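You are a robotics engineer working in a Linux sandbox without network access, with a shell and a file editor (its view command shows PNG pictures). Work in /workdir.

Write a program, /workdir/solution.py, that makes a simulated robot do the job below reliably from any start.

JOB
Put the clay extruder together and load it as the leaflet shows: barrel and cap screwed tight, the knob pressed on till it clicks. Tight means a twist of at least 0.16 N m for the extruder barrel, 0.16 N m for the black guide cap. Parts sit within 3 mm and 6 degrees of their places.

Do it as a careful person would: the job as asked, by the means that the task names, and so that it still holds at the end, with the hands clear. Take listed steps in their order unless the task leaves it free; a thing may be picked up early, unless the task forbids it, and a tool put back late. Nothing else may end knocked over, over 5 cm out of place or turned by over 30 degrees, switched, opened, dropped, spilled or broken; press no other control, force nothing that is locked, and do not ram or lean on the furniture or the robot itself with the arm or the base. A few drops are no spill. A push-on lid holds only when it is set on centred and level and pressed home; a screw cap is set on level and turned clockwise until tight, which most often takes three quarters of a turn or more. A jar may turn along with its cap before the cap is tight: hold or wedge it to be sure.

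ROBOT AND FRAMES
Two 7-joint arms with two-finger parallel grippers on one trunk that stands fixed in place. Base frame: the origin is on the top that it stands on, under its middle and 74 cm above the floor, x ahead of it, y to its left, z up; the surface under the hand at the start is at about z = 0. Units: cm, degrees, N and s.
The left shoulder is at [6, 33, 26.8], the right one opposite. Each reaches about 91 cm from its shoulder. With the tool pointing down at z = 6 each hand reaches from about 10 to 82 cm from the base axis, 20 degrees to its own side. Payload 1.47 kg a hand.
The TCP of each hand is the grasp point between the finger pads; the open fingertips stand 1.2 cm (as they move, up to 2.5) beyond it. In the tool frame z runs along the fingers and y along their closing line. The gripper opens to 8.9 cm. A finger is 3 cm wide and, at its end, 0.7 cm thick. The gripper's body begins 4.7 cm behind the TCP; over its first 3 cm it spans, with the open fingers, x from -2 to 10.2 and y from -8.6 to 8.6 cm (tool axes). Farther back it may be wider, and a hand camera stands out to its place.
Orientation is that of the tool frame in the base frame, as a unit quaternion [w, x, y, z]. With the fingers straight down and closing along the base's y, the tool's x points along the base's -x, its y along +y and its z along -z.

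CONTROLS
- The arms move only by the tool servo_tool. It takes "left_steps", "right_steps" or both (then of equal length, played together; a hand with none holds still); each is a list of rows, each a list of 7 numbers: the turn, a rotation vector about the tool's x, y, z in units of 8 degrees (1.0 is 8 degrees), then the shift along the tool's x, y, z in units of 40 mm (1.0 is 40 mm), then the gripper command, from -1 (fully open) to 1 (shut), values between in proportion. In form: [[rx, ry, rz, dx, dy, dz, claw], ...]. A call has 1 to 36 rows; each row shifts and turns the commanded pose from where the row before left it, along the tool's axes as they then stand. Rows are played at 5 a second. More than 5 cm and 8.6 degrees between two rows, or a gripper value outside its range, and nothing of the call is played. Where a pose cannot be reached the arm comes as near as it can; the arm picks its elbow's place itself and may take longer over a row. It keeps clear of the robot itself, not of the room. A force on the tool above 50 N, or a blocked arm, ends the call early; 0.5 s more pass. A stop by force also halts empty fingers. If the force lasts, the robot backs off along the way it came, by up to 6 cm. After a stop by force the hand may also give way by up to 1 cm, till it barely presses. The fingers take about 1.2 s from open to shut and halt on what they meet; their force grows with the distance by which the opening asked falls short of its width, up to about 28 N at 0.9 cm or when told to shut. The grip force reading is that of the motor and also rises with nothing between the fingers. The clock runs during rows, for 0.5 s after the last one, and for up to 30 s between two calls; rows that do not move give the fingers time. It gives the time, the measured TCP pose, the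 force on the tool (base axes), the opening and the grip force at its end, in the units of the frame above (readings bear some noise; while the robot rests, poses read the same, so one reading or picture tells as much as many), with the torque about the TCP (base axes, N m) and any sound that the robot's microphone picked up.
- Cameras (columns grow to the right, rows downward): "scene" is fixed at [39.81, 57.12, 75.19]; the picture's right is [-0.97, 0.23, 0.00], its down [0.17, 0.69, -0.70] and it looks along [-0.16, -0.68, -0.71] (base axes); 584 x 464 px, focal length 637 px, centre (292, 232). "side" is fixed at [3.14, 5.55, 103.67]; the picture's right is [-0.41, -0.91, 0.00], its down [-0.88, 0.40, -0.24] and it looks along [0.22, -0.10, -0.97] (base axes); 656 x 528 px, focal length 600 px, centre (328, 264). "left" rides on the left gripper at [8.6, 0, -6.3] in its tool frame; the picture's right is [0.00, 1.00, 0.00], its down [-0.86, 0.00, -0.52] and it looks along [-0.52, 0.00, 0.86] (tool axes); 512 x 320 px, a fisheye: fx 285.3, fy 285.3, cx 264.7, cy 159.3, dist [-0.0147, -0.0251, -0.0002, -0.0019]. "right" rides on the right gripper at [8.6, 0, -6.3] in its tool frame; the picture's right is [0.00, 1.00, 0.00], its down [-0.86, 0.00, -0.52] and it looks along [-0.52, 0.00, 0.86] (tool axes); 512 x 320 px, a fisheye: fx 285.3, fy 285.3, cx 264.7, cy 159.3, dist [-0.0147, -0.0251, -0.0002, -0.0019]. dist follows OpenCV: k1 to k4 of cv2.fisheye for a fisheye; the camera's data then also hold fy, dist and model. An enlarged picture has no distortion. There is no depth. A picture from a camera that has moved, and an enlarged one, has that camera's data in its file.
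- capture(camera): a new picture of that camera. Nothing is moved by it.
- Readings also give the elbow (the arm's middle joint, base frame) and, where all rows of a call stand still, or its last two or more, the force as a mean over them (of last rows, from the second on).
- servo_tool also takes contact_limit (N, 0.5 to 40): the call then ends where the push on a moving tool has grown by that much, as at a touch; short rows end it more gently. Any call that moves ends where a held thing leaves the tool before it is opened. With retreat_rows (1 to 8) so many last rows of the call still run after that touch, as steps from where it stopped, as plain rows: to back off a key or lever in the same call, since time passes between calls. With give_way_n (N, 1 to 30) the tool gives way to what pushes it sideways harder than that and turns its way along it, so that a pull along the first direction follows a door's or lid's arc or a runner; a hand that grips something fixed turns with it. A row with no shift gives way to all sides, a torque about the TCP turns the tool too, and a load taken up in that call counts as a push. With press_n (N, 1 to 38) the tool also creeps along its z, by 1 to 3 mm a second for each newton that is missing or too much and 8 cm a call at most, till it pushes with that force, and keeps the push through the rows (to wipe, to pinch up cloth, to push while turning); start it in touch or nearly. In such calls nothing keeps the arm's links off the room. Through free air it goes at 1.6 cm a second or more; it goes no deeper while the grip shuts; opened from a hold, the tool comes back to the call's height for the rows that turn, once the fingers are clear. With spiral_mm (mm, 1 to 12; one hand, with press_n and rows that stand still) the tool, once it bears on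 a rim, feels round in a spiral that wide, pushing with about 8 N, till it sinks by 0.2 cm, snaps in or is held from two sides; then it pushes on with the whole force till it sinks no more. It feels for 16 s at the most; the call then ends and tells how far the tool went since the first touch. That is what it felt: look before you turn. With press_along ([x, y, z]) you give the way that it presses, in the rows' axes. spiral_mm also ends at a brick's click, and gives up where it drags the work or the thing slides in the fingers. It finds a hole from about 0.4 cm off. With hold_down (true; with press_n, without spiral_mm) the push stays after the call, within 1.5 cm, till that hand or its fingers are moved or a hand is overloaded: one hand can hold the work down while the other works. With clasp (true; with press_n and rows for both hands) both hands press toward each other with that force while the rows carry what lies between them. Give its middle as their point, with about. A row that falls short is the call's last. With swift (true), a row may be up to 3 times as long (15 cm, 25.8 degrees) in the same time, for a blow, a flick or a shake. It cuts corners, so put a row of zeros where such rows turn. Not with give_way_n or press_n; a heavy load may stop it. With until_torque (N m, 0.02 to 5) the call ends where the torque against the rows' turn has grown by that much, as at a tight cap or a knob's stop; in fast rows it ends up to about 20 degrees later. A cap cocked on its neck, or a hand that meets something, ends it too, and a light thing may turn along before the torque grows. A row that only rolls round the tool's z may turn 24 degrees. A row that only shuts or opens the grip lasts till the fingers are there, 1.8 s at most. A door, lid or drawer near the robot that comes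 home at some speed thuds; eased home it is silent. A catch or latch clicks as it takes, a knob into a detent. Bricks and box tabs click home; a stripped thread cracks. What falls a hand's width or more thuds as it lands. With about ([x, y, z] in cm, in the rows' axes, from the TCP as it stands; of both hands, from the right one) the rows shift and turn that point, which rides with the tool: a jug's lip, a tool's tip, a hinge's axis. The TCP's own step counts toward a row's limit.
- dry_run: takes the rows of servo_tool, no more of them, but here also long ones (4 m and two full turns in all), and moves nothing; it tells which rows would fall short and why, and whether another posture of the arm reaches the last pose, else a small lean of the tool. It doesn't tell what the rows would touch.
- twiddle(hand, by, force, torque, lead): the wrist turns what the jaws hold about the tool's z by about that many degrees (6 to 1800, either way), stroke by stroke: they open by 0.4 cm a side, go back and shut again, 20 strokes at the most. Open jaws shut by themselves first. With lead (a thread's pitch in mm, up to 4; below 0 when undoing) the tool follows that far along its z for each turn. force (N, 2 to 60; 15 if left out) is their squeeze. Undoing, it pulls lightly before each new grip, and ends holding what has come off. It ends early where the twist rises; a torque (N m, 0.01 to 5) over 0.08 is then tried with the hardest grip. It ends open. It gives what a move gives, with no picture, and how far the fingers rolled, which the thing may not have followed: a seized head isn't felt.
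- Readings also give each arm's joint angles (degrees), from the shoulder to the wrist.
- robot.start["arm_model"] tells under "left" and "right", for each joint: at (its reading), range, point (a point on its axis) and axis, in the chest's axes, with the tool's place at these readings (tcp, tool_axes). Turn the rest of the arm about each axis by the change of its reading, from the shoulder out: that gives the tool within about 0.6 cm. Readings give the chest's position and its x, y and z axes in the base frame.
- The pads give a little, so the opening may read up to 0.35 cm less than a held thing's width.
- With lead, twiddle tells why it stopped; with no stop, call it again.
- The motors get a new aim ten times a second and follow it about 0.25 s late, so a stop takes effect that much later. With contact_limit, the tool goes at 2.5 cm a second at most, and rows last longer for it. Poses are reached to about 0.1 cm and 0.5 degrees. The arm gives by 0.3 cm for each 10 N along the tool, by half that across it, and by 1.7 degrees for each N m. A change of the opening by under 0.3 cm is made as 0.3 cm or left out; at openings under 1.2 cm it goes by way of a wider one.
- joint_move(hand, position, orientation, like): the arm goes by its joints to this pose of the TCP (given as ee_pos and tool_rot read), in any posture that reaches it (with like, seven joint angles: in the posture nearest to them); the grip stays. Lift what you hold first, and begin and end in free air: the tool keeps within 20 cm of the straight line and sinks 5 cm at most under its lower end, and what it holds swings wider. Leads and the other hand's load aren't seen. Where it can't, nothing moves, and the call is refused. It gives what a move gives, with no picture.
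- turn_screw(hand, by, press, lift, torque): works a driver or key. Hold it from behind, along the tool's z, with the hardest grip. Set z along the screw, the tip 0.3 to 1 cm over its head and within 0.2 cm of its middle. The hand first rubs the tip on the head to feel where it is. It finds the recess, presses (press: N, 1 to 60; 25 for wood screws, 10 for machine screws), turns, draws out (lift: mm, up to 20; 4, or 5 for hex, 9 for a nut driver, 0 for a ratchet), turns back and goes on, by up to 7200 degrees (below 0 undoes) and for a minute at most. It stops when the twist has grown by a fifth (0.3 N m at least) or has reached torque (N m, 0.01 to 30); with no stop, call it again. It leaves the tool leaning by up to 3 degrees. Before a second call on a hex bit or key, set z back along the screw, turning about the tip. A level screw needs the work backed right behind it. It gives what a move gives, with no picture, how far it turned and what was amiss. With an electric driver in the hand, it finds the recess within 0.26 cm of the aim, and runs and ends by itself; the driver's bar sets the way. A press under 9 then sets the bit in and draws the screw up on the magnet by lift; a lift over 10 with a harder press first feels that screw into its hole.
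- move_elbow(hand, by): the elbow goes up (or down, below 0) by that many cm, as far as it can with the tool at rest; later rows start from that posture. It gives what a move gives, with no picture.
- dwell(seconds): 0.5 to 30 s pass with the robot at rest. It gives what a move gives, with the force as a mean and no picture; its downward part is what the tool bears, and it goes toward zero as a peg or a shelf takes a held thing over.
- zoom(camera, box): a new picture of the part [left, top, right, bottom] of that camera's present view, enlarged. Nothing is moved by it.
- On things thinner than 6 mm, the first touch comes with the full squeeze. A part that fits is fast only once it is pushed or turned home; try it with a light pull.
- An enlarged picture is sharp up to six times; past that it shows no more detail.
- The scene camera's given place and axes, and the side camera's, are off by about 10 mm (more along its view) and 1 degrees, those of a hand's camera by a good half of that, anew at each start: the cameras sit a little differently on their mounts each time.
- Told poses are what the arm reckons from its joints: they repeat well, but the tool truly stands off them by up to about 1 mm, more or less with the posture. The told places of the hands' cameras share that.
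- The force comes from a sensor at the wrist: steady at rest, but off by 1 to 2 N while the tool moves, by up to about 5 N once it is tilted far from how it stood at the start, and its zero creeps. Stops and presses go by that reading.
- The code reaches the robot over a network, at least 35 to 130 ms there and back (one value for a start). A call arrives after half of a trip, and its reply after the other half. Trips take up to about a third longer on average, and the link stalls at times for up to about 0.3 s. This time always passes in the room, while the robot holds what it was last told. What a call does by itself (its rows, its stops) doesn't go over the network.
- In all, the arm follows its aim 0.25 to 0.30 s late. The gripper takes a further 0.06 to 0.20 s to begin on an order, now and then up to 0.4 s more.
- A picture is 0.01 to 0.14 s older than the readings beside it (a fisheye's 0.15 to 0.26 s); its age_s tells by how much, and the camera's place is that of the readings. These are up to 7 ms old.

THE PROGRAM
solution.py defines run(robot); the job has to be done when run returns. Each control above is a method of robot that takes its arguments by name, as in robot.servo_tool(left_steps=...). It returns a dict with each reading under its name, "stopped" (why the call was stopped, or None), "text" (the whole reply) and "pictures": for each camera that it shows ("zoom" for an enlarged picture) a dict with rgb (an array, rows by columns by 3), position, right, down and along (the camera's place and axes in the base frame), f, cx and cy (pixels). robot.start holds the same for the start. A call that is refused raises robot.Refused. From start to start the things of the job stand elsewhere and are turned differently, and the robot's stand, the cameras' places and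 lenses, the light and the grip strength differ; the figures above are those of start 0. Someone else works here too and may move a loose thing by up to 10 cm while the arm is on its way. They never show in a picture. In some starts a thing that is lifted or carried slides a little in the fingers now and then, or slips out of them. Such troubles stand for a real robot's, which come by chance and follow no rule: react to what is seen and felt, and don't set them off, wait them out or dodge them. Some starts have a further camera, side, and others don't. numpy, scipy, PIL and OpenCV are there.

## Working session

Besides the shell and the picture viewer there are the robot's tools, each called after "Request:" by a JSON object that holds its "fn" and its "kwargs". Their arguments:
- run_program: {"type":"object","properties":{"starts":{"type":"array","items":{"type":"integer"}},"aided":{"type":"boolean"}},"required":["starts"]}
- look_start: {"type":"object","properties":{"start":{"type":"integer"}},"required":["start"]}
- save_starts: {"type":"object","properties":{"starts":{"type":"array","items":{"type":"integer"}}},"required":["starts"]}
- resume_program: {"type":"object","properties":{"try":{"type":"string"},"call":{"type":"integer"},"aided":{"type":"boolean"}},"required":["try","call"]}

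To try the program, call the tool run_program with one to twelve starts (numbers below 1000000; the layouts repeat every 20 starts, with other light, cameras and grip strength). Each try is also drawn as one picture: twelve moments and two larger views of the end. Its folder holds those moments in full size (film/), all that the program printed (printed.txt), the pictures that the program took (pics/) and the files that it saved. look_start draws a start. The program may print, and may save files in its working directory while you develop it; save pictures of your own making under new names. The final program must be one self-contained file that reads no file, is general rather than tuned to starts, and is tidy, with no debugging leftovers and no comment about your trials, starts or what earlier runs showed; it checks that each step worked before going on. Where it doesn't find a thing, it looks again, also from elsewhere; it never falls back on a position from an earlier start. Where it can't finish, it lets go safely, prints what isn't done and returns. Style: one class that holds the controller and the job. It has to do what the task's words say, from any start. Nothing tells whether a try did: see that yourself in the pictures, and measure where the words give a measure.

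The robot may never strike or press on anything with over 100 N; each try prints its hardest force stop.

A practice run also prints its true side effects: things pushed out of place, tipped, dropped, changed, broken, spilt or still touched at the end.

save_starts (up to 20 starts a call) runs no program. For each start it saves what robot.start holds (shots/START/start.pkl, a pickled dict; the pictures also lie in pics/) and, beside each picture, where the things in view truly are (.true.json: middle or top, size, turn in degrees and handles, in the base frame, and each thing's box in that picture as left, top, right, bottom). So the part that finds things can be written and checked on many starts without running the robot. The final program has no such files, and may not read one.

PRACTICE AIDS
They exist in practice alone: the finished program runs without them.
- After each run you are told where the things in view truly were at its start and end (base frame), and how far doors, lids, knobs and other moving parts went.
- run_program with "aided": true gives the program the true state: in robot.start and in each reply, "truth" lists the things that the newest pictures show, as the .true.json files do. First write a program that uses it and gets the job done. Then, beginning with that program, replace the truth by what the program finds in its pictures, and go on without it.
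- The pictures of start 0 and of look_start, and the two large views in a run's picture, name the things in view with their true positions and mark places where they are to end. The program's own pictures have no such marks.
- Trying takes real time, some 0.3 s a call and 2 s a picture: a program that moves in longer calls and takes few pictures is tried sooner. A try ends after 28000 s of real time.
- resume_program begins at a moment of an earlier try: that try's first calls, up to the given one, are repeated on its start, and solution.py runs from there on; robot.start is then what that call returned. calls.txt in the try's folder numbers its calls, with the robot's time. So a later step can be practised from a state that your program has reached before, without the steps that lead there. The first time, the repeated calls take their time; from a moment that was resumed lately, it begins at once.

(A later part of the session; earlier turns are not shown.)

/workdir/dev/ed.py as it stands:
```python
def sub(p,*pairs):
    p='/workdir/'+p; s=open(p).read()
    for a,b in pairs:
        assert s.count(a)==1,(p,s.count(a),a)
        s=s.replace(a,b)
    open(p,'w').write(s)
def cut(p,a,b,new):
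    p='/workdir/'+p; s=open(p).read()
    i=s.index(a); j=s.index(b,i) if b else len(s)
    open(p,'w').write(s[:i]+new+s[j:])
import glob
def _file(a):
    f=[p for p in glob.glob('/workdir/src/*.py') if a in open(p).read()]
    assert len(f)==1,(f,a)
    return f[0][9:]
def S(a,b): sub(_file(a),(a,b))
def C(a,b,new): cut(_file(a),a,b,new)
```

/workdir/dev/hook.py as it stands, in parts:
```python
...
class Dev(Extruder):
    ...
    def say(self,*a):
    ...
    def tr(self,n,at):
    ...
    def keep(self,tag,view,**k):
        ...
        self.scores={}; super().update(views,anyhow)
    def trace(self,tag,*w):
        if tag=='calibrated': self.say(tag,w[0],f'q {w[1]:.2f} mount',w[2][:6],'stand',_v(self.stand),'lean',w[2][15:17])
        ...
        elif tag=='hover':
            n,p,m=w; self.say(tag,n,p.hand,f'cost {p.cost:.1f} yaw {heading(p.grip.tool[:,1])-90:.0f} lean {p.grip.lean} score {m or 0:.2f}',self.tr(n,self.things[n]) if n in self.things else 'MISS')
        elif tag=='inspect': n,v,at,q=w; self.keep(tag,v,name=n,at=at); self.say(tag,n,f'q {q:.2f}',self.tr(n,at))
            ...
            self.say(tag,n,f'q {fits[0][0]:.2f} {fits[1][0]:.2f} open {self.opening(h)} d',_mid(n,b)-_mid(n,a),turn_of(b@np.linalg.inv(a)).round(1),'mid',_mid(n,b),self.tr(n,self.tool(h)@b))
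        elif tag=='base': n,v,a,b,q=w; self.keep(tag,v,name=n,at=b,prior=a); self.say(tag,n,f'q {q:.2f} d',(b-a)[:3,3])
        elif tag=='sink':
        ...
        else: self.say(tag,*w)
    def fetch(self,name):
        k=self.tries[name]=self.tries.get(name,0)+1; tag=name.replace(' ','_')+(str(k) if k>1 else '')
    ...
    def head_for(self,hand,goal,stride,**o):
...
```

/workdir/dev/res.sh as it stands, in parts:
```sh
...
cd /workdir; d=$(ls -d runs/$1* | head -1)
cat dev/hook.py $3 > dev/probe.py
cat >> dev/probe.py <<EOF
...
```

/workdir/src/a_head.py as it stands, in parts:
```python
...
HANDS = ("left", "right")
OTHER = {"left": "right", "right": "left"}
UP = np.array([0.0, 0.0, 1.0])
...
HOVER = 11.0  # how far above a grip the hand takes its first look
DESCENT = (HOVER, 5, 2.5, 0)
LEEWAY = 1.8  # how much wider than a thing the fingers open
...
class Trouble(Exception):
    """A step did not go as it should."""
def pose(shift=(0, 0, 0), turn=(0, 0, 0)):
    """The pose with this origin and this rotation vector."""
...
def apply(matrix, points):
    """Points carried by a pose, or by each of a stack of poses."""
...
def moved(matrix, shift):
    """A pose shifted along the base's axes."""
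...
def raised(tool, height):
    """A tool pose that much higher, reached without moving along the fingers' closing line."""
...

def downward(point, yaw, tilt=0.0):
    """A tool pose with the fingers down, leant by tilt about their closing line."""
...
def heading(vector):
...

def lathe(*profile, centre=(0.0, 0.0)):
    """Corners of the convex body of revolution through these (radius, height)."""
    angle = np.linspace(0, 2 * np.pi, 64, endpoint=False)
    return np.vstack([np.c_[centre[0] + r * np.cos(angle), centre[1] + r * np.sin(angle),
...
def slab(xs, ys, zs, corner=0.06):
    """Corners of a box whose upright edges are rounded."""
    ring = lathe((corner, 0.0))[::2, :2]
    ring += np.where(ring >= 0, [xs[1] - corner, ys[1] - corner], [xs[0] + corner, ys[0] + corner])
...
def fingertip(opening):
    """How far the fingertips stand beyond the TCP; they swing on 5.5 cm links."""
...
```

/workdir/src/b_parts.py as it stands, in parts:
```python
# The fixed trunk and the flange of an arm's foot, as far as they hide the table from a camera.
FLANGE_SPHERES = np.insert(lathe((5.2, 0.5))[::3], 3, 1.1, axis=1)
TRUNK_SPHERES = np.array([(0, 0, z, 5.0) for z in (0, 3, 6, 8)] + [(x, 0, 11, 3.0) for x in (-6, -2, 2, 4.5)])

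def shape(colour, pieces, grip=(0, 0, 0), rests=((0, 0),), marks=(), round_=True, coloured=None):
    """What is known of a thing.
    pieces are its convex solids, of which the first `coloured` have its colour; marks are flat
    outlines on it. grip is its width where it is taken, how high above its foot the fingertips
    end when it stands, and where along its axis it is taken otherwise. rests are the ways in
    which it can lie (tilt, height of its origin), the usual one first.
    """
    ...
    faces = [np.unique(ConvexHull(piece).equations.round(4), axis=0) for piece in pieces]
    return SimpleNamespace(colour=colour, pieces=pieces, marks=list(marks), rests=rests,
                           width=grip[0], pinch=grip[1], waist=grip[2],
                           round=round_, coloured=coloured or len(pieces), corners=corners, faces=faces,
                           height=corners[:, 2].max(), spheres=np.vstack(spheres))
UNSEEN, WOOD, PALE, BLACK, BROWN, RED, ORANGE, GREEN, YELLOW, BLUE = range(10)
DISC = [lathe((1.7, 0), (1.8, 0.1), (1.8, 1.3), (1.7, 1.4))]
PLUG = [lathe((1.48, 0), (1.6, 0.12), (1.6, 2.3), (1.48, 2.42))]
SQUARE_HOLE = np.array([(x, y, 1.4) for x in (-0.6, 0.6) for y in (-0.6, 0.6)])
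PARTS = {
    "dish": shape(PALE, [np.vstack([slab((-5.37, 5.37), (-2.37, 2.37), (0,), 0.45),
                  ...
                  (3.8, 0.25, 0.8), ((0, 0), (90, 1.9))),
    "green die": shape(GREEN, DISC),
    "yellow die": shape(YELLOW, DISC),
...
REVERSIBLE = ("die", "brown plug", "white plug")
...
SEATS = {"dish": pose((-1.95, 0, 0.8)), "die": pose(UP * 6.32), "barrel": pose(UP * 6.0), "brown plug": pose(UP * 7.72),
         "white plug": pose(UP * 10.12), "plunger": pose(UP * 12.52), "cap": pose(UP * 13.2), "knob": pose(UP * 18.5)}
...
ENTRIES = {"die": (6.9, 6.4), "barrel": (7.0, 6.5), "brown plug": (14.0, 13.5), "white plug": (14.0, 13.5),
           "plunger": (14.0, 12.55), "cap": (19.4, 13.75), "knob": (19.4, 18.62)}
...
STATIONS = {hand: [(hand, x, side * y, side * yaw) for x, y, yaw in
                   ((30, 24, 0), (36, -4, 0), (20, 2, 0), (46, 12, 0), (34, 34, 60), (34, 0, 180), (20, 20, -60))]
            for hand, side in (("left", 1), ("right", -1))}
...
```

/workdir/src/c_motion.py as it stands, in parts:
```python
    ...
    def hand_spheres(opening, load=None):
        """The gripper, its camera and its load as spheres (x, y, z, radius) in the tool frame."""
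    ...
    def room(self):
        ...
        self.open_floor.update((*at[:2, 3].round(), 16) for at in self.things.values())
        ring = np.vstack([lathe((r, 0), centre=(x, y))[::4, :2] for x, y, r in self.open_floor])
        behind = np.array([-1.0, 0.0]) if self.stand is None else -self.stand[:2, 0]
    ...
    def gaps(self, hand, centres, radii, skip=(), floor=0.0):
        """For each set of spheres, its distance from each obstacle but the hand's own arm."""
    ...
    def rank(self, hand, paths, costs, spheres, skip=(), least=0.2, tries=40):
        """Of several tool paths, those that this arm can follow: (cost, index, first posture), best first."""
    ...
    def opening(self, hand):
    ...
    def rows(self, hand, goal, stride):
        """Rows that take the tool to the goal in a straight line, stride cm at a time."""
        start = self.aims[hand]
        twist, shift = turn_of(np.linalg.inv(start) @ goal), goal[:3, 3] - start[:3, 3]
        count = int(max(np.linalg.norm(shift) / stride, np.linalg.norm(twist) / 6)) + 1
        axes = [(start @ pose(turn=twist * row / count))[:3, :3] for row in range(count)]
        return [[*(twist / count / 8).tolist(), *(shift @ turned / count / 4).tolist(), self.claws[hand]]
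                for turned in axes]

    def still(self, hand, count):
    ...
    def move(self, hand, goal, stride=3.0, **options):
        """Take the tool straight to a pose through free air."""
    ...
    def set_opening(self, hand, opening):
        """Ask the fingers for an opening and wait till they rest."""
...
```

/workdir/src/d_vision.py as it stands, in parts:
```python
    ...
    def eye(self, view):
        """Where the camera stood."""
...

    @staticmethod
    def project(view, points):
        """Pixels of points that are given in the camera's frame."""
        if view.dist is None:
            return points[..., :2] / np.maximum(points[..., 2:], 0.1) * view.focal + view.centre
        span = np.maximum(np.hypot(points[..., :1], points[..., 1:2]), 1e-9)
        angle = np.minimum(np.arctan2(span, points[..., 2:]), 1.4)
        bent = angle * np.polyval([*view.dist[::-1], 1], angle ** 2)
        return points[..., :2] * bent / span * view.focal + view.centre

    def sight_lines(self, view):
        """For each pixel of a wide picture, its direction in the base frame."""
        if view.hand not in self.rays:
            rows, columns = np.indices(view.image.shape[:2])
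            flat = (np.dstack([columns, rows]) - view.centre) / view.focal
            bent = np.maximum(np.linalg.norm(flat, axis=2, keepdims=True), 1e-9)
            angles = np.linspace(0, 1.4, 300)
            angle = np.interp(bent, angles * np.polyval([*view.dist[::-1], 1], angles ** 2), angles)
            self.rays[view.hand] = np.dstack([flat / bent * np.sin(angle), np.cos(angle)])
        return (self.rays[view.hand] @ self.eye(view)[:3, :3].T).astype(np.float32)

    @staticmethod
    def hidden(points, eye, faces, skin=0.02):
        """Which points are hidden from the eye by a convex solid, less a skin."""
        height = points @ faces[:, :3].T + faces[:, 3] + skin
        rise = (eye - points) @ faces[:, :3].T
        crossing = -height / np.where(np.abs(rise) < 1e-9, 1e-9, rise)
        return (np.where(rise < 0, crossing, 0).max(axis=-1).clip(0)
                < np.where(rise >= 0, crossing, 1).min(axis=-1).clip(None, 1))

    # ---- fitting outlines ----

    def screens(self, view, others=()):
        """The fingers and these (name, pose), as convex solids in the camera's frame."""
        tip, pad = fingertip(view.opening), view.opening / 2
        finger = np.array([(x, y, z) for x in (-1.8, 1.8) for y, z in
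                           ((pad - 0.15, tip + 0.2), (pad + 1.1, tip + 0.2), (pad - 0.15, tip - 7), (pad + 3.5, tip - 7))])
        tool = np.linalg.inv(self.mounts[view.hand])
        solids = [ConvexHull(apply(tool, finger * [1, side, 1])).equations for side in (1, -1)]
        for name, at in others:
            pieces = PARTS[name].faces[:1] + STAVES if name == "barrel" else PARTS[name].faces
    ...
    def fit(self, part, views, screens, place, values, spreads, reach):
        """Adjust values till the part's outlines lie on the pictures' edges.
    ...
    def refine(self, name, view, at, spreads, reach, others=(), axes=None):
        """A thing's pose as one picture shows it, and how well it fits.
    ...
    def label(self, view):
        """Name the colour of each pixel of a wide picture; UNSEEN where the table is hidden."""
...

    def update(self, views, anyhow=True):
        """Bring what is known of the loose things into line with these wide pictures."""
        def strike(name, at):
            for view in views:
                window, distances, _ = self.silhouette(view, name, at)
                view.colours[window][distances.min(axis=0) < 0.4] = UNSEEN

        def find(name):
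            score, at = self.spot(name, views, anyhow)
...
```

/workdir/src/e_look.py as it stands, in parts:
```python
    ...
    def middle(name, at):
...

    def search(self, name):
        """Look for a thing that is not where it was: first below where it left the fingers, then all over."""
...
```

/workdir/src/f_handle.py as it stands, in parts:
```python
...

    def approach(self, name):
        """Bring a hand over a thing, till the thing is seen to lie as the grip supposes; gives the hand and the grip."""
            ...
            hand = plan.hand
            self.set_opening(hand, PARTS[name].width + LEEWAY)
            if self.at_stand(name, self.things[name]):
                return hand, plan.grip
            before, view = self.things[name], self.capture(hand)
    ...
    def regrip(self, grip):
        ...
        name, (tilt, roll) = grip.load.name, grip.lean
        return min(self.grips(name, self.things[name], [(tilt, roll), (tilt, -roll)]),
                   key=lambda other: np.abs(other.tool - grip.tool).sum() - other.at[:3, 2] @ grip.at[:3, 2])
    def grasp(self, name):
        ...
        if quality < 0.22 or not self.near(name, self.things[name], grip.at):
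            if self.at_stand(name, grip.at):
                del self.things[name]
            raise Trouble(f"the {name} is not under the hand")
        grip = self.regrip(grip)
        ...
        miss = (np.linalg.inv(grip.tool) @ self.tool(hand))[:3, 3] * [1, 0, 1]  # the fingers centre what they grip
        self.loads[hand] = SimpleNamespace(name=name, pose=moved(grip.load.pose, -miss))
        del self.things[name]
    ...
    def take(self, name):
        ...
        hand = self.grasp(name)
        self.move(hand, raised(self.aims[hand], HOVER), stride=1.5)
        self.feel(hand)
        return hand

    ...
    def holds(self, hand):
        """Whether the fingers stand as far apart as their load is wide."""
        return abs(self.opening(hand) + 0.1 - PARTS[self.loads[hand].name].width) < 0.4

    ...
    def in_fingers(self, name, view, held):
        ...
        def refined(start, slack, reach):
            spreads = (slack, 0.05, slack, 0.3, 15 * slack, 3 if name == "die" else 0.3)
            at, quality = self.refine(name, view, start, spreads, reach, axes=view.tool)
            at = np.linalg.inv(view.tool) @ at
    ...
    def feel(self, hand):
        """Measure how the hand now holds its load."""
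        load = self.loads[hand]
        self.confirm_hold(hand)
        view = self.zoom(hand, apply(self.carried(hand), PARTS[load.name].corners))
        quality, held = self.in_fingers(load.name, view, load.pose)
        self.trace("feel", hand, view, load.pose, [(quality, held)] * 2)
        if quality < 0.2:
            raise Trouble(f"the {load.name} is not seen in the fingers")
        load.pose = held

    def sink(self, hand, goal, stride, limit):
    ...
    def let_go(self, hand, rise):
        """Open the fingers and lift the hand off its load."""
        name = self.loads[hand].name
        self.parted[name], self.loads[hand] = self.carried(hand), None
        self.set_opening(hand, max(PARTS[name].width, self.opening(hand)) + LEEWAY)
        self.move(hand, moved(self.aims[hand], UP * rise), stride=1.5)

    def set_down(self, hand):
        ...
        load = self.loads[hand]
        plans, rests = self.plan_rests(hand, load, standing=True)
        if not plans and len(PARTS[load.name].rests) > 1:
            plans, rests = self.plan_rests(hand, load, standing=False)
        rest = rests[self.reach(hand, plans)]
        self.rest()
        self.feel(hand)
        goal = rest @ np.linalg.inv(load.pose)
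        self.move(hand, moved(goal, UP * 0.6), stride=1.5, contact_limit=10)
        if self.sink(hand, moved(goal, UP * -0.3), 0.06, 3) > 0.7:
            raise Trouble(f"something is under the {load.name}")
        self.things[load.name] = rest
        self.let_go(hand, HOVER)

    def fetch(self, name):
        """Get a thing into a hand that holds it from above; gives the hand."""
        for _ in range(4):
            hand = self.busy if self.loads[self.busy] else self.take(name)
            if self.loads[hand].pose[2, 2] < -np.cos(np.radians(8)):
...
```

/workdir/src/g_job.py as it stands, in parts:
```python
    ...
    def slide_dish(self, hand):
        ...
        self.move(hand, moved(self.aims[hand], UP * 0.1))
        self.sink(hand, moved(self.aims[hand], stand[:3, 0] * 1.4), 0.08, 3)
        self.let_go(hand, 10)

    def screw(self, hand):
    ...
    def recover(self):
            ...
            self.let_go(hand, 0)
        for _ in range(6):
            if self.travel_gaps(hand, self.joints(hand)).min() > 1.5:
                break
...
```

```bash
cd /workdir && cat > tmp/e.py <<'EOF'
import sys; sys.path.insert(0,'dev')
from ed import *
S('''def downward(point, yaw, tilt=0.0):''','''def unit(vector):
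    return vector / np.linalg.norm(vector)


def downward(point, yaw, tilt=0.0):''')
S('''def shape(colour, pieces, grip=(0, 0, 0), rests''','''def shape(colour, pieces, pinch=0.0, holds=(), rests''')
S('''    outlines on it. grip is its width where it is taken, how high above its foot the fingertips
    end when it stands, and where along its axis it is taken otherwise. rests are the ways in
    which it can lie (tilt, height of its origin), the usual one first.''','''    outlines on it. pinch is how high above its foot the fingertips end when it is taken standing.
    holds are the places where it can be taken (height along its axis, width), and rests the ways
    in which it can lie (tilt, height of its origin); of both, the usual one comes first.''')
S('''rests=rests,
                           width=grip[0], pinch=grip[1], waist=grip[2],
''','''pinch=pinch, holds=holds, rests=rests,
''')
C('PARTS = {','    "green die"','''PLUG_HOLDS = ((1.2, 3.2), (2.2, 3.2))
PARTS = {
    "dish": shape(PALE, [np.vstack([slab((-5.37, 5.37), (-2.37, 2.37), (0,), 0.45),
                                    slab((-5.5, 5.5), (-2.5, 2.5), (0.2, 1.8), 0.58)])], 0.6, ((1.1, 5.0), (1.5, 5.0)),
                  marks=[slab((-5.24, -5.22), (-1.9, 1.9), (1.8,), 0.01)], round_=False),
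    "die": shape(RED, DISC, 0.7, ((0.7, 3.6), (1.4, 3.6)), ((0, 0), (90, 1.8)), [SQUARE_HOLE]),
    "barrel": shape(PALE, [lathe((2.6, 0), (2.7, 0.1), (2.7, 2.04), (2.2, 2.5)),
                           lathe((2.2, 2.5), (2.2, 7.2), (2.12, 8.0))],
                    4.6, ((5.2, 4.4), (6.8, 4.4), (1.0, 5.4)), ((95, 2.85), (0, 0), (180, 8.0)),
                    [lathe((1.7, 8.0)), lathe((2.24, 0))]),
    "brown plug": shape(BROWN, PLUG, 1.1, PLUG_HOLDS, ((0, 0), (90, 1.6))),
    "white plug": shape(PALE, PLUG, 1.1, PLUG_HOLDS, ((0, 0), (90, 1.6))),
    "plunger": shape(BLACK, [lathe((1.57, 0), (1.65, 0.08), (1.65, 1.07)), lathe((0.6, 1.07), (0.6, 5.9)),
                             lathe((0.4, 5.9), (0.4, 6.7), (0.3, 6.8))],
                     2.4, ((4.2, 1.2), (0.55, 3.3)), ((0, 0), (102, 1.84)), coloured=1),
    "cap": shape(BLACK, [lathe((2.75, 0), (2.8, 0.05), (2.8, 1.55), (2.75, 1.6))],
                 0.35, ((0.8, 5.6), (1.4, 5.6)), ((0, 0), (90, 2.8), (180, 1.6))),
    "knob": shape(ORANGE, [lathe((1.8, 0), (1.9, 0.1), (1.9, 1.48), (1.62, 1.97), (0.81, 2.14), (0.1, 2.2))],
                  0.25, ((0.8, 3.8), (1.3, 3.8)), ((0, 0), (90, 1.9), (180, 2.2))),
''')
C('''    @staticmethod
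    def grips(name, at, leans):''','    def approach(self, name):','''    @staticmethod
    def closing_lines(name, at):
        """The lines along which the fingers can shut on a thing, each with the thing's pose as it is then reckoned."""
        poses = [at, at @ pose(UP * PARTS[name].height, (0, 180, 0))] if name in REVERSIBLE else [at]
        if name == "dish":
            return [(side * at[:3, 1], at @ pose(turn=(0, 0, end))) for end in (0, 180) for side in (1, -1)]
        if abs(at[2, 2]) > 0.8:
            there = max(poses, key=lambda there: there[2, 2])
            return [(unit(np.cross(there[:3, 2], way)), there) for way in lathe((1, 0), sides=24)]
        return [(unit(np.cross(UP, side * at[:3, 2])), there) for there in poses for side in (1, -1)]

    def grips(self, name, at, leans, hold):
        """Ways to grip a thing by one of its holds; leans are (tilt about the closing line, roll about its axis)."""
        part = PARTS[name]
        height, width = part.holds[hold]
        tip = fingertip(width)
        corners = np.array([(x, side * (width + LEEWAY + 1.4) / 2, tip) for x in (-1.55, 1.55) for side in (-1, 1)])
        found = []
        for (closing, there), (tilt, roll) in product(self.closing_lines(name, at), leans):
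            standing = there[2, 2] > 0.8
            end = -3.6 * (name == "dish")  # the end that stays clear of the stand's ring
            spot = apply(there, np.array([[end, 0, part.pinch + 0.5 if standing and not hold else height]]))[0]
            fingers = unit(closing * closing[2] - UP)
            tool = np.vstack([np.c_[np.cross(closing, fingers), closing, fingers, spot], (0, 0, 0, 1)])
            aside = 1.2 * np.sin(np.radians(tilt)) * (abs(there[2, 2]) > 0.8)
            tool = tool @ pose(turn=(0, tilt, 0)) @ pose((aside, 0, (0.5 if standing else 1.2) - tip))
            tool = there @ pose(turn=(0, 0, roll)) @ np.linalg.inv(there) @ tool
            tool = raised(tool, max(0.25 - apply(tool, corners)[:, 2].min(), 0))
            topward = tool[:3, 2] @ there[:3, 2] < -0.45
            if topward:  # the fingertips also have to clear what it is stood on
                lowest = apply(np.linalg.inv(there) @ tool, corners)[:, 2].min()
                tool = moved(tool, there[:3, 2] * max(0.25 - lowest, 0))
            load = SimpleNamespace(name=name, width=width, pose=np.linalg.inv(tool) @ there)
            x, y, z = apply(load.pose, part.corners).T
            if not ((np.abs(x) < 1.6) & (z < tip) & (np.abs(y) > width / 2 + 0.05) | (z < -4.2)).any():
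                found.append(SimpleNamespace(
                    tool=tool, at=there, lean=(tilt, roll), hold=hold, topward=topward, load=load,
                    lowest=apply(tool, corners)[:, 2].min(),
                    cost=abs(heading(np.cross(closing, UP))) / 120 + abs(tilt) / 30 + abs(roll) / 10))
        return found

    def plan_grips(self, name, at, leans, hold=0, least=0.2, topward=False):
        """Grips that an arm can make with that much room to spare, best first; topward ones come from its top."""
        grips = [grip for grip in self.grips(name, at, leans, hold) if grip.topward or not topward]
        paths = [[raised(grip.tool, height) for height in DESCENT] for grip in grips]
        width = PARTS[name].holds[hold][1]
        spheres = np.unique(np.vstack([self.hand_spheres(width), self.hand_spheres(width + LEEWAY)]), axis=0)
        plans = []
        for hand in HANDS if grips else ():
            for cost, index, posture in self.rank(hand, paths, [grip.cost for grip in grips], spheres, [name], least):
                plans.append(SimpleNamespace(cost=cost + 1.5 * (hand != self.busy), hand=hand, grip=grips[index],
                                             posture=posture))
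        return sorted(plans, key=lambda plan: plan.cost)

    def plan_rests(self, hand, load, standing, wanted=8):
        """Ways to stand or lay a held thing where the next grip does better, as (plans, the thing's poses)."""
        name = load.name
        grid = np.array([(x, y, 0.0) for x in range(16, 50, 3) for y in range(-36, 37, 3)])
        free = self.gaps(hand, grid[:, None] + UP, np.zeros(1), [name], floor=-50).min(axis=1)
        here = self.things.get(name, self.tool(hand))[:3, 3]
        spots = []
        for spot in grid[np.argsort(np.maximum(12 - free, 0) + 0.08 * np.linalg.norm(grid - here, axis=1))]:
            if len(spots) < 8 and all(np.linalg.norm(spot - other) > 5 for other in spots):
                spots.append(spot)
        rests = [(index * 0.3, at) for index, spot in enumerate(spots) for at in self.ways_to_rest(load, spot, standing)]
        if not rests:
            return [], []
        costs, rests = zip(*rests)
        paths = [[moved(rest, UP * (height + 0.1)) @ np.linalg.inv(load.pose) for height in DESCENT] for rest in rests]
        plans = self.rank(hand, paths, costs, self.hand_spheres(load.width + LEEWAY, load), [name], 0.6, tries=70)
        onward = ((plan, self.plan_grips(name, rests[plan[1]], [(0 if standing else 45, 0)], least=1.5, topward=True))
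                  for plan in plans[:30])
        found = islice(((plan[0] + grips[0].cost, *plan[1:]) for plan, grips in onward if grips), wanted)
        return sorted(found, key=lambda plan: plan[0]), rests

    @staticmethod
    def ways_to_rest(load, spot, standing):
        """A load's poses when it stands at a spot, or lies there with the hand on its upper side."""
        part = PARTS[load.name]
        across = np.cross(load.pose[1, :3], UP)
        spin = heading(across * np.copysign(1, across @ load.pose[2, :3]))
        for tilt, height in [(0, 0)] if standing else [rest for rest in part.rests if rest[0] % 180]:
            for yaw in range(0, 360, 30):
                at = pose(spot + UP * height, (0, 0, yaw)) @ pose(turn=(0, tilt, 0)) @ pose(turn=(0, 0, -spin))
                yield moved(at, -at[:3, 2] * part.height / 2 * [1, 1, 0])

    def choose_grip(self, name):
        """Grips from straight above if the thing stands and there is room; else grips to set it down better."""
        at = self.things[name]
        tilts = [(tilt, 0) for tilt in (0, 15, -15, 35, -35, 45, -45, 55)]
        rolls = list(product((0, 20, -20, 45, -45), (0, 12, -12, 24, -24) if abs(at[2, 2]) <= 0.8 else (0,)))
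        # Each option: the detour that it means, its leans, its hold, and whether the thing is then stood or laid.
        options = [(0, [(0, 0)], 0, ())] if at[2, 2] > 0.99 or self.at_stand(name, at) else []
        options += [(5, tilts, 0, (True,)), (10, tilts, 0, (False,))]
        options += [(15, rolls, hold, (True, False)) for hold in range(len(PARTS[name].holds))]
        chosen = []
        for detour, leans, hold, ends in options:
            if any(cost < detour + 4 for cost, _ in chosen):
                break
            plans = self.plan_grips(name, at, leans, hold, topward=ends == (True,))[:12]
            useful = (plan for plan in plans
                      if not ends or any(self.plan_rests(plan.hand, plan.grip.load, end, 1)[0] for end in ends))
            chosen += [(plan.cost + detour, plan) for plan in islice(useful, 3)]
        if not chosen:
            raise Trouble(f"no grip reaches the {name}")
        return [plan for _, plan in sorted(chosen, key=lambda choice: choice[0])]

''')
S('''def lathe(*profile, centre=(0.0, 0.0)):''','''def lathe(*profile, centre=(0.0, 0.0), sides=64):''')
S('np.linspace(0, 2 * np.pi, 64, endpoint=False)','np.linspace(0, 2 * np.pi, sides, endpoint=False)')
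S('lathe((corner, 0.0))[::2, :2]','lathe((corner, 0.0), sides=32)[:, :2]')
S('lathe((5.2, 0.5))[::3]','lathe((5.2, 0.5), sides=22)')
S('lathe((r, 0), centre=(x, y))[::4, :2]','lathe((r, 0), centre=(x, y), sides=16)[:, :2]')
S('''            self.set_opening(hand, PARTS[name].width + LEEWAY)
            if self.at_stand(name, self.things[name]):
''','''            self.set_opening(hand, plan.grip.load.width + LEEWAY)
            if self.on_table(name, self.things[name]) is None:
''')
S('[(tilt, roll), (tilt, -roll)]),','[(tilt, roll), (tilt, -roll)], grip.hold),')
S('''            if self.at_stand(name, grip.at):
                del self.things[name]
''','''            if self.on_table(name, grip.at) is None:
                del self.things[name]
''')
S('SimpleNamespace(name=name, pose=moved(grip.load.pose, -miss))','SimpleNamespace(name=name, width=grip.load.width, pose=moved(grip.load.pose, -miss))')
S('''        self.move(hand, raised(self.aims[hand], HOVER), stride=1.5)
        self.feel(hand)
''','''        start = self.aims[hand]
        self.move(hand, raised(start, HOVER), stride=1.5)
        if not self.feel(hand):
            self.sink(hand, start, 0.5, 4)
            self.let_go(hand, HOVER)
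            raise Trouble(f"what the fingers took does not look like the {name}")
''')
S('PARTS[self.loads[hand].name].width) < 0.4','self.loads[hand].width) < 0.4')
S('''        name = self.loads[hand].name
        self.parted[name], self.loads[hand] = self.carried(hand), None
        self.set_opening(hand, max(PARTS[name].width, self.opening(hand)) + LEEWAY)
''','''        load = self.loads[hand]
        self.parted[load.name], self.loads[hand] = self.carried(hand), None
        self.set_opening(hand, max(load.width, self.opening(hand)) + LEEWAY)
''')
S('''        """Measure how the hand now holds its load."""''','''        """Measure how the hand now holds its load; tells whether the load is seen."""''')
S('''        if quality < 0.2:
            raise Trouble(f"the {load.name} is not seen in the fingers")
        load.pose = held
''','''        if quality > 0.2:
            load.pose = held
        return quality > 0.2
''')
S('at, quality = self.refine(name, view, start, spreads, reach, axes=view.tool)','at, quality = self.refine(name, view, start, spreads, reach, [("stand", self.stand)], view.tool)')
S('''        self.rest()
        self.feel(hand)
        return stand @ way''','''        self.rest()
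        if not self.feel(hand):
            raise Trouble(f"the {load.name} is not seen in the fingers")
        return stand @ way''')
C('''        plans, rests = self.plan_rests(hand, load, standing=True)''','''    def fetch(self''','''        plans, rests = self.plan_rests(hand, load, standing=True)
        if not plans:
            plans, rests = self.plan_rests(hand, load, standing=False)
        rest = rests[self.reach(hand, plans)]
        self.rest()
        self.feel(hand)
        goal = rest @ np.linalg.inv(load.pose)
        self.head_for(hand, moved(goal, UP * 0.6), 1.5, contact_limit=10)
        self.confirm_hold(hand)
        if self.sink(hand, moved(goal, UP * -0.3), 0.06, 3) < 0.7:
            self.things[load.name] = rest
        self.let_go(hand, HOVER)

''')
S('''        for _ in range(4):
            hand = self.busy if''','''        for _ in range(6):
            hand = self.busy if''')
S('''        self.sink(hand, moved(self.aims[hand], stand[:3, 0] * 1.4), 0.08, 3)
''','''        self.sink(hand, moved(self.aims[hand], stand[:3, 0] * 1.4), 0.08, 3)
        self.confirm_hold(hand)
''')
# ---- finding fallen things
C('    def search(self, name):','    def trace(self','''    def on_table(self, name, at):
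        """The plain way of lying on the table that this pose amounts to; None if the thing leans or lies higher."""
        for tilt, height in PARTS[name].rests:
            plain = pose(UP * height, (0, 0, heading(at[:, 2 if tilt % 180 else 0]))) @ pose(turn=(0, tilt, 0))
            shift = self.middle(name, at) - self.middle(name, plain)
            if abs(shift[2]) < 0.3 and plain[:3, 2] @ at[:3, 2] > np.cos(np.radians(6)):
                return moved(plain, shift * [1, 1, 0])
        return None

    def pin_down(self, name, point):
        """A thing's pose however it has fallen, from pictures taken round a point; None if they do not show it."""
        hand = self.busy if abs(point[1]) < 15 else "left" if point[1] > 0 else "right"
        views = []
        for yaw in (0, 120, -120):
            with suppress(Trouble):
                views.append(self.look(hand, point, 30, yaw, (0, 12)))
        quality, at = self.tumbled(name, views, point) if len(views) > 1 else (0.0, None)
        self.trace("pinned", name, views, point, quality, at)
        if quality < 0.5:
            return None
        plain = self.on_table(name, at)
        return at if plain is None else plain

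    def places(self, name):
        """Points at which a missing thing may be, the likeliest first."""
        stations = STATIONS[self.busy] + STATIONS[OTHER[self.busy]]
        drops = [self.middle(name, self.parted[name])] if name in self.parted else []
        for station in [(self.busy, x, y, 0) for x, y, _ in drops] + stations:
            views = self.look_round([station], any)
            self.things.pop(name, None)
            self.update(views)
            if name in self.things:
                yield self.middle(name, self.things[name])
            if drops:
                yield drops.pop() * [1, 1, 0.4]
        yield self.stand[:3, 3] + UP * 4

    def search(self, name):
        """Find a thing that is not where it was: it may have fallen into its place, or anywhere else."""
        if name in self.parted:
            at = moved(self.parted[name], UP * (SEATS[name] - self.parted[name])[2, 3])
            if self.at_stand(name, at):
                self.things[name] = at
                seen = self.sight(name, at, 0.4)
                if seen is not None and self.at_stand(name, seen):
                    self.things[name] = seen
                    return
        for point in self.places(name):
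            seen = self.pin_down(name, point)
            if seen is not None:
                self.things[name] = seen
                return
        self.things.pop(name, None)
        raise Trouble(f"the {name} is nowhere to be seen")

''')
S('''    def update(self, views, anyhow=True):
        """Bring what is known of the loose things into line with these wide pictures."""
        def strike(name, at):
            for view in views:
                window, distances, _ = self.silhouette(view, name, at)
                view.colours[window][distances.min(axis=0) < 0.4] = UNSEEN

''','''    def strike(self, views, name, at):
        """Mark a thing's part of these wide pictures as explained."""
        for view in views:
            window, distances, _ = self.silhouette(view, name, at)
            view.colours[window][distances.min(axis=0) < 0.4] = UNSEEN

    def votes(self, name, views, points):
        """How far these wide pictures show a thing's colour at each point, from -1 to 1."""
        total = 0
        for view in views:
            signed = np.float32(view.colours == PARTS[name].colour) * 2 - (view.colours != UNSEEN)
            signed = np.pad(cv2.GaussianBlur(signed, (0, 0), 4), 1)
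            pixels = self.project(view, apply(np.linalg.inv(self.eye(view)), points)) + 1.5
            columns, rows = np.clip(pixels, 0, np.array(signed.shape[::-1]) - 1).astype(int).T
            total = total + signed[rows, columns]
        return total / len(views)

    def tumbled(self, name, views, point):
        """The best match for a thing near a point, at any height and turned any way, as (score, pose)."""
        part = PARTS[name]
        others = [(other, at) for other, at in {"stand": self.stand, **self.things, **self.fitted}.items()
                  if other != name]
        for view in views:
            self.label(view)
        for other, at in others:
            if other in self.things or part.colour == PALE and other != "stand":
                self.strike(views, other, at)
        grid = np.mgrid[-9:9:0.4, -9:9:0.4, 0.6:22:0.4].reshape(3, -1).T + point * [1, 1, 0]
        votes = self.votes(name, views, grid)
        centres = []
        for _ in range(2):
            near = np.linalg.norm(grid - grid[votes.argmax()], axis=1) < 1.5 + np.ptp(part.corners, axis=0).max() / 2
            centres.append(grid[near & (votes > votes.max() - 0.15)].mean(axis=0))
            votes[near] = -1
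        if np.linalg.norm((point - self.stand[:3, 3])[:2]) < 6:
            centres.append(self.stand[:3, 3] + UP * (ENTRIES.get(name, (7,))[0] + 0.5))
        body = np.vstack(part.pieces[:part.coloured])
        own = pose(-UP * body[:, 2].max() / 2)
        tilts = (0,) if name == "dish" else range(0, 91 if name in REVERSIBLE else 181, 30)
        starts = [pose(centre, (0, 0, yaw)) @ pose(turn=(0, tilt, 0))
                  for centre, tilt, yaw in product(centres, tilts, range(0, 360, 30))]
        starts += [self.things[name] @ np.linalg.inv(own)] if name in self.things else []
        screens = [self.screens(view, others) for view in views]
        cameras = [np.linalg.inv(self.eye(view)) for view in views]

        def fitted(start, reach):
            values, quality = self.fit(part, views, screens, lambda values, index:
                                       cameras[index] @ start @ pose(values[:3], values[3:]) @ own,
                                       np.zeros(6), [1, 1, 1, 20, 20, 20], reach)
            at = start @ pose(values[:3], values[3:])
            colour = self.votes(name, views, apply(at, 0.6 * apply(own, body[::8]))).mean()
            return quality + 0.2 * colour - 0.3 * (apply(at @ own, part.corners)[:, 2].min() < -0.4), at

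        fits = sorted((fitted(start, 0.8) for start in starts), key=lambda fit: -fit[0])
        score, at = max((fitted(at, 0.4) for _, at in fits[:6]), key=lambda fit: fit[0])
        return score, at @ pose(turn=(0, 180 * (name in REVERSIBLE and at[2, 2] < 0), 0)) @ own

    def update(self, views, anyhow=True):
        """Bring what is known of the loose things into line with these wide pictures."""
''')
import re
p='/workdir/src/d_vision.py'; s=open(p).read(); s=s.replace(' strike(name, at)',' self.strike(views, name, at)'); open(p,'w').write(s)
sub('dev/hook.py',("        elif tag=='base':","""        elif tag=='pinned':
            n,vs,pt,q,at=w
            for v in vs: self.keep(tag,v,name=n,at=at,point=pt,call=self.n)
            self.say(tag,n,pt,f'views {len(vs)} q {q:.2f}',*(() if at is None else (f'tilt {np.degrees(np.arccos(min(at[2,2],1))):.0f}',self.tr(n,at))))
        elif tag=='base':"""),("lean {p.grip.lean} score","lean {p.grip.lean} hold {p.grip.hold} score"))
EOF
python3 tmp/e.py; ./build.sh dev/hook.py; cat tmp/t2.py; grep -n "SNAPSHOT" runs/030_start6[0567889]/trace.txt | grep -E "brown_plug2|66.*dish2|68.*dish2|65.*die2|67.*die2|69.*barrel[45]" ; grep -h -A3 "DROP" runs/030_start6[05678]/trace.txt | cut -c1-100
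```

```text
import sys; sys.path.insert(0,'dev')
from off import *
def parked(e):
    e.state=dict(e.state)
    for h in HANDS:
        j=e.folds(h)[0]; T=e.tools(h,j)[0]; x,y,z,w=Rotation.from_matrix(T[:3,:3]).as_quat()
        e.state[h+'_joint angles']=list(j); e.state[h+'_ee_pos']=T[:3,3]; e.state[h+'_tool_rot']=[w,x,y,z]
    e.busy=None
def chain(e,name):
    out=[]
    for k in range(4):
        p=e.choose_grip(name)[0]; out.append(f"{p.hand[0]} y{heading(p.grip.tool[:,1])-90:.0f} t{p.grip.lean} c{p.cost:.1f}")
        p.load=p.grip.load
        if p.load.pose[2,2]<-.99: return out
        plans,rests=e.plan_rests(p.hand,p.load,True)
        if not plans: plans,rests=e.plan_rests(p.hand,p.load,False)
        e.things[name]=rests[plans[0][1]]
    return out+['FAIL']
if __name__=='__main__':
  for s in range(20):
    e=fresh(s); parked(e); T=true_poses(s); e.leaflet=T.pop('leaflet',None); e.stand=pose((32.5,T['green die'][1,3]-15,0)); T.pop('stand',None)
    e.things={n:T[n] for n in LOOSE if n in T and n not in('dish','die')}; e.fitted={n:e.stand@SEATS[n] for n in('dish','die')}
    t=time.time()
    try: print(s,chain(e,'barrel'),f'{time.time()-t:.1f}s')
    except Trouble as x: print(s,x)
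runs/030_start60/trace.txt:129:[204 422s] SNAPSHOT brown_plug2
runs/030_start65/trace.txt:76:[141 237s] SNAPSHOT die2
runs/030_start66/trace.txt:97:[119 211s] SNAPSHOT dish2
runs/030_start67/trace.txt:71:[151 245s] SNAPSHOT die2
runs/030_start68/trace.txt:87:[112 178s] SNAPSHOT dish2
runs/030_start69/trace.txt:126:[203 354s] SNAPSHOT barrel4
runs/030_start69/trace.txt:128:[204 360s] SNAPSHOT barrel5
[200 416s] DROP brown plug from [-0.04  0.   16.55] up 1.0
[200 416s] TROUBLE the right hand was stopped: test drop
[202 421s]   ~ servo r 3 [-0.06  0.02 20.09] yaw -0.8 [ 0.34 -0.12] F [-0.3, 0.1, 0.2] [-0.01, -0.04
[203 422s]   ~ servo r 2 [-0.06  0.02 20.1 ] yaw -0.8 [ 0.34 -0.12] F [-0.3, 0.2, 0.1] [-0.03, -0.03
--
[98 169s] DROP dish from [-2.76  0.04  1.53] up 1.0
[98 169s] TROUBLE the right hand was stopped: test drop
[100 173s]   ~ servo r 27 [-6.41 -0.01  4.31] yaw -179.6 [0.11 0.23] F [0.2, 0.3, 0.4] [-0.02, 0.02,
[100 173s] sink left [0.   0.01 2.  ] foot [-2.75  0.04  1.53] F [0.2, 0.3, 0.4] [-0.02, 0.02, 0.01]
--
[137 231s] DROP die from [-0.31  0.23 11.92] up 1.0
[137 231s] TROUBLE the right arm was stopped: stopped: test drop
[139 236s]   ~ servo r 3 [-0.14  0.14 14.92] yaw -24.9 [ 0.11 -0.02] F [0.2, 0.2, 0.1] [-0.03, 0.03,
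[140 237s]   ~ servo r 2 [-0.14  0.15 14.91] yaw -24.9 [ 0.11 -0.02] F [0.2, 0.2, 0.1] [-0.03, 0.03,
--
[99 175s] DROP dish from [-3.16  6.65  2.93] up 1.0
[99 175s] TROUBLE the left hand was stopped: test drop
[100 178s]     dwell {'head pan, tilt': [3.6, 63.1]}
[101 180s]   ~ servo l 3 [-6.77  6.65  5.87] yaw 0.2 [-0.8  -0.23] F [-0.2, -0.2, -0.3] [0.03, -0.02
--
[145 236s] DROP die from [-7.51 15.49 12.06] up 1.0
[145 236s] TROUBLE the left arm was stopped: stopped: test drop
[147 240s]   ~ servo l 3 [-7.46 15.68 15.23] yaw 42.6 [-0.46  0.12] F [-0.2, -0.2, 0.0] [0.02, -0.04
[148 241s]   ~ servo l 2 [-7.46 15.69 15.23] yaw 42.6 [-0.46  0.12] F [-0.2, -0.4, 0.1] [0.06, -0.04
--
[100 162s] DROP dish from [-3.1   6.65  6.14] up 1.0
[100 162s] TROUBLE the left hand was stopped: test drop
[101 165s]     dwell {'head pan, tilt': [1.9, 61.6]}
[102 167s]   ~ servo l 3 [-6.74  6.62  9.07] yaw 0.1 [-1.6   0.11] F [0.0, 0.3, 0.3] [-0.05, 0.0, 0.
```

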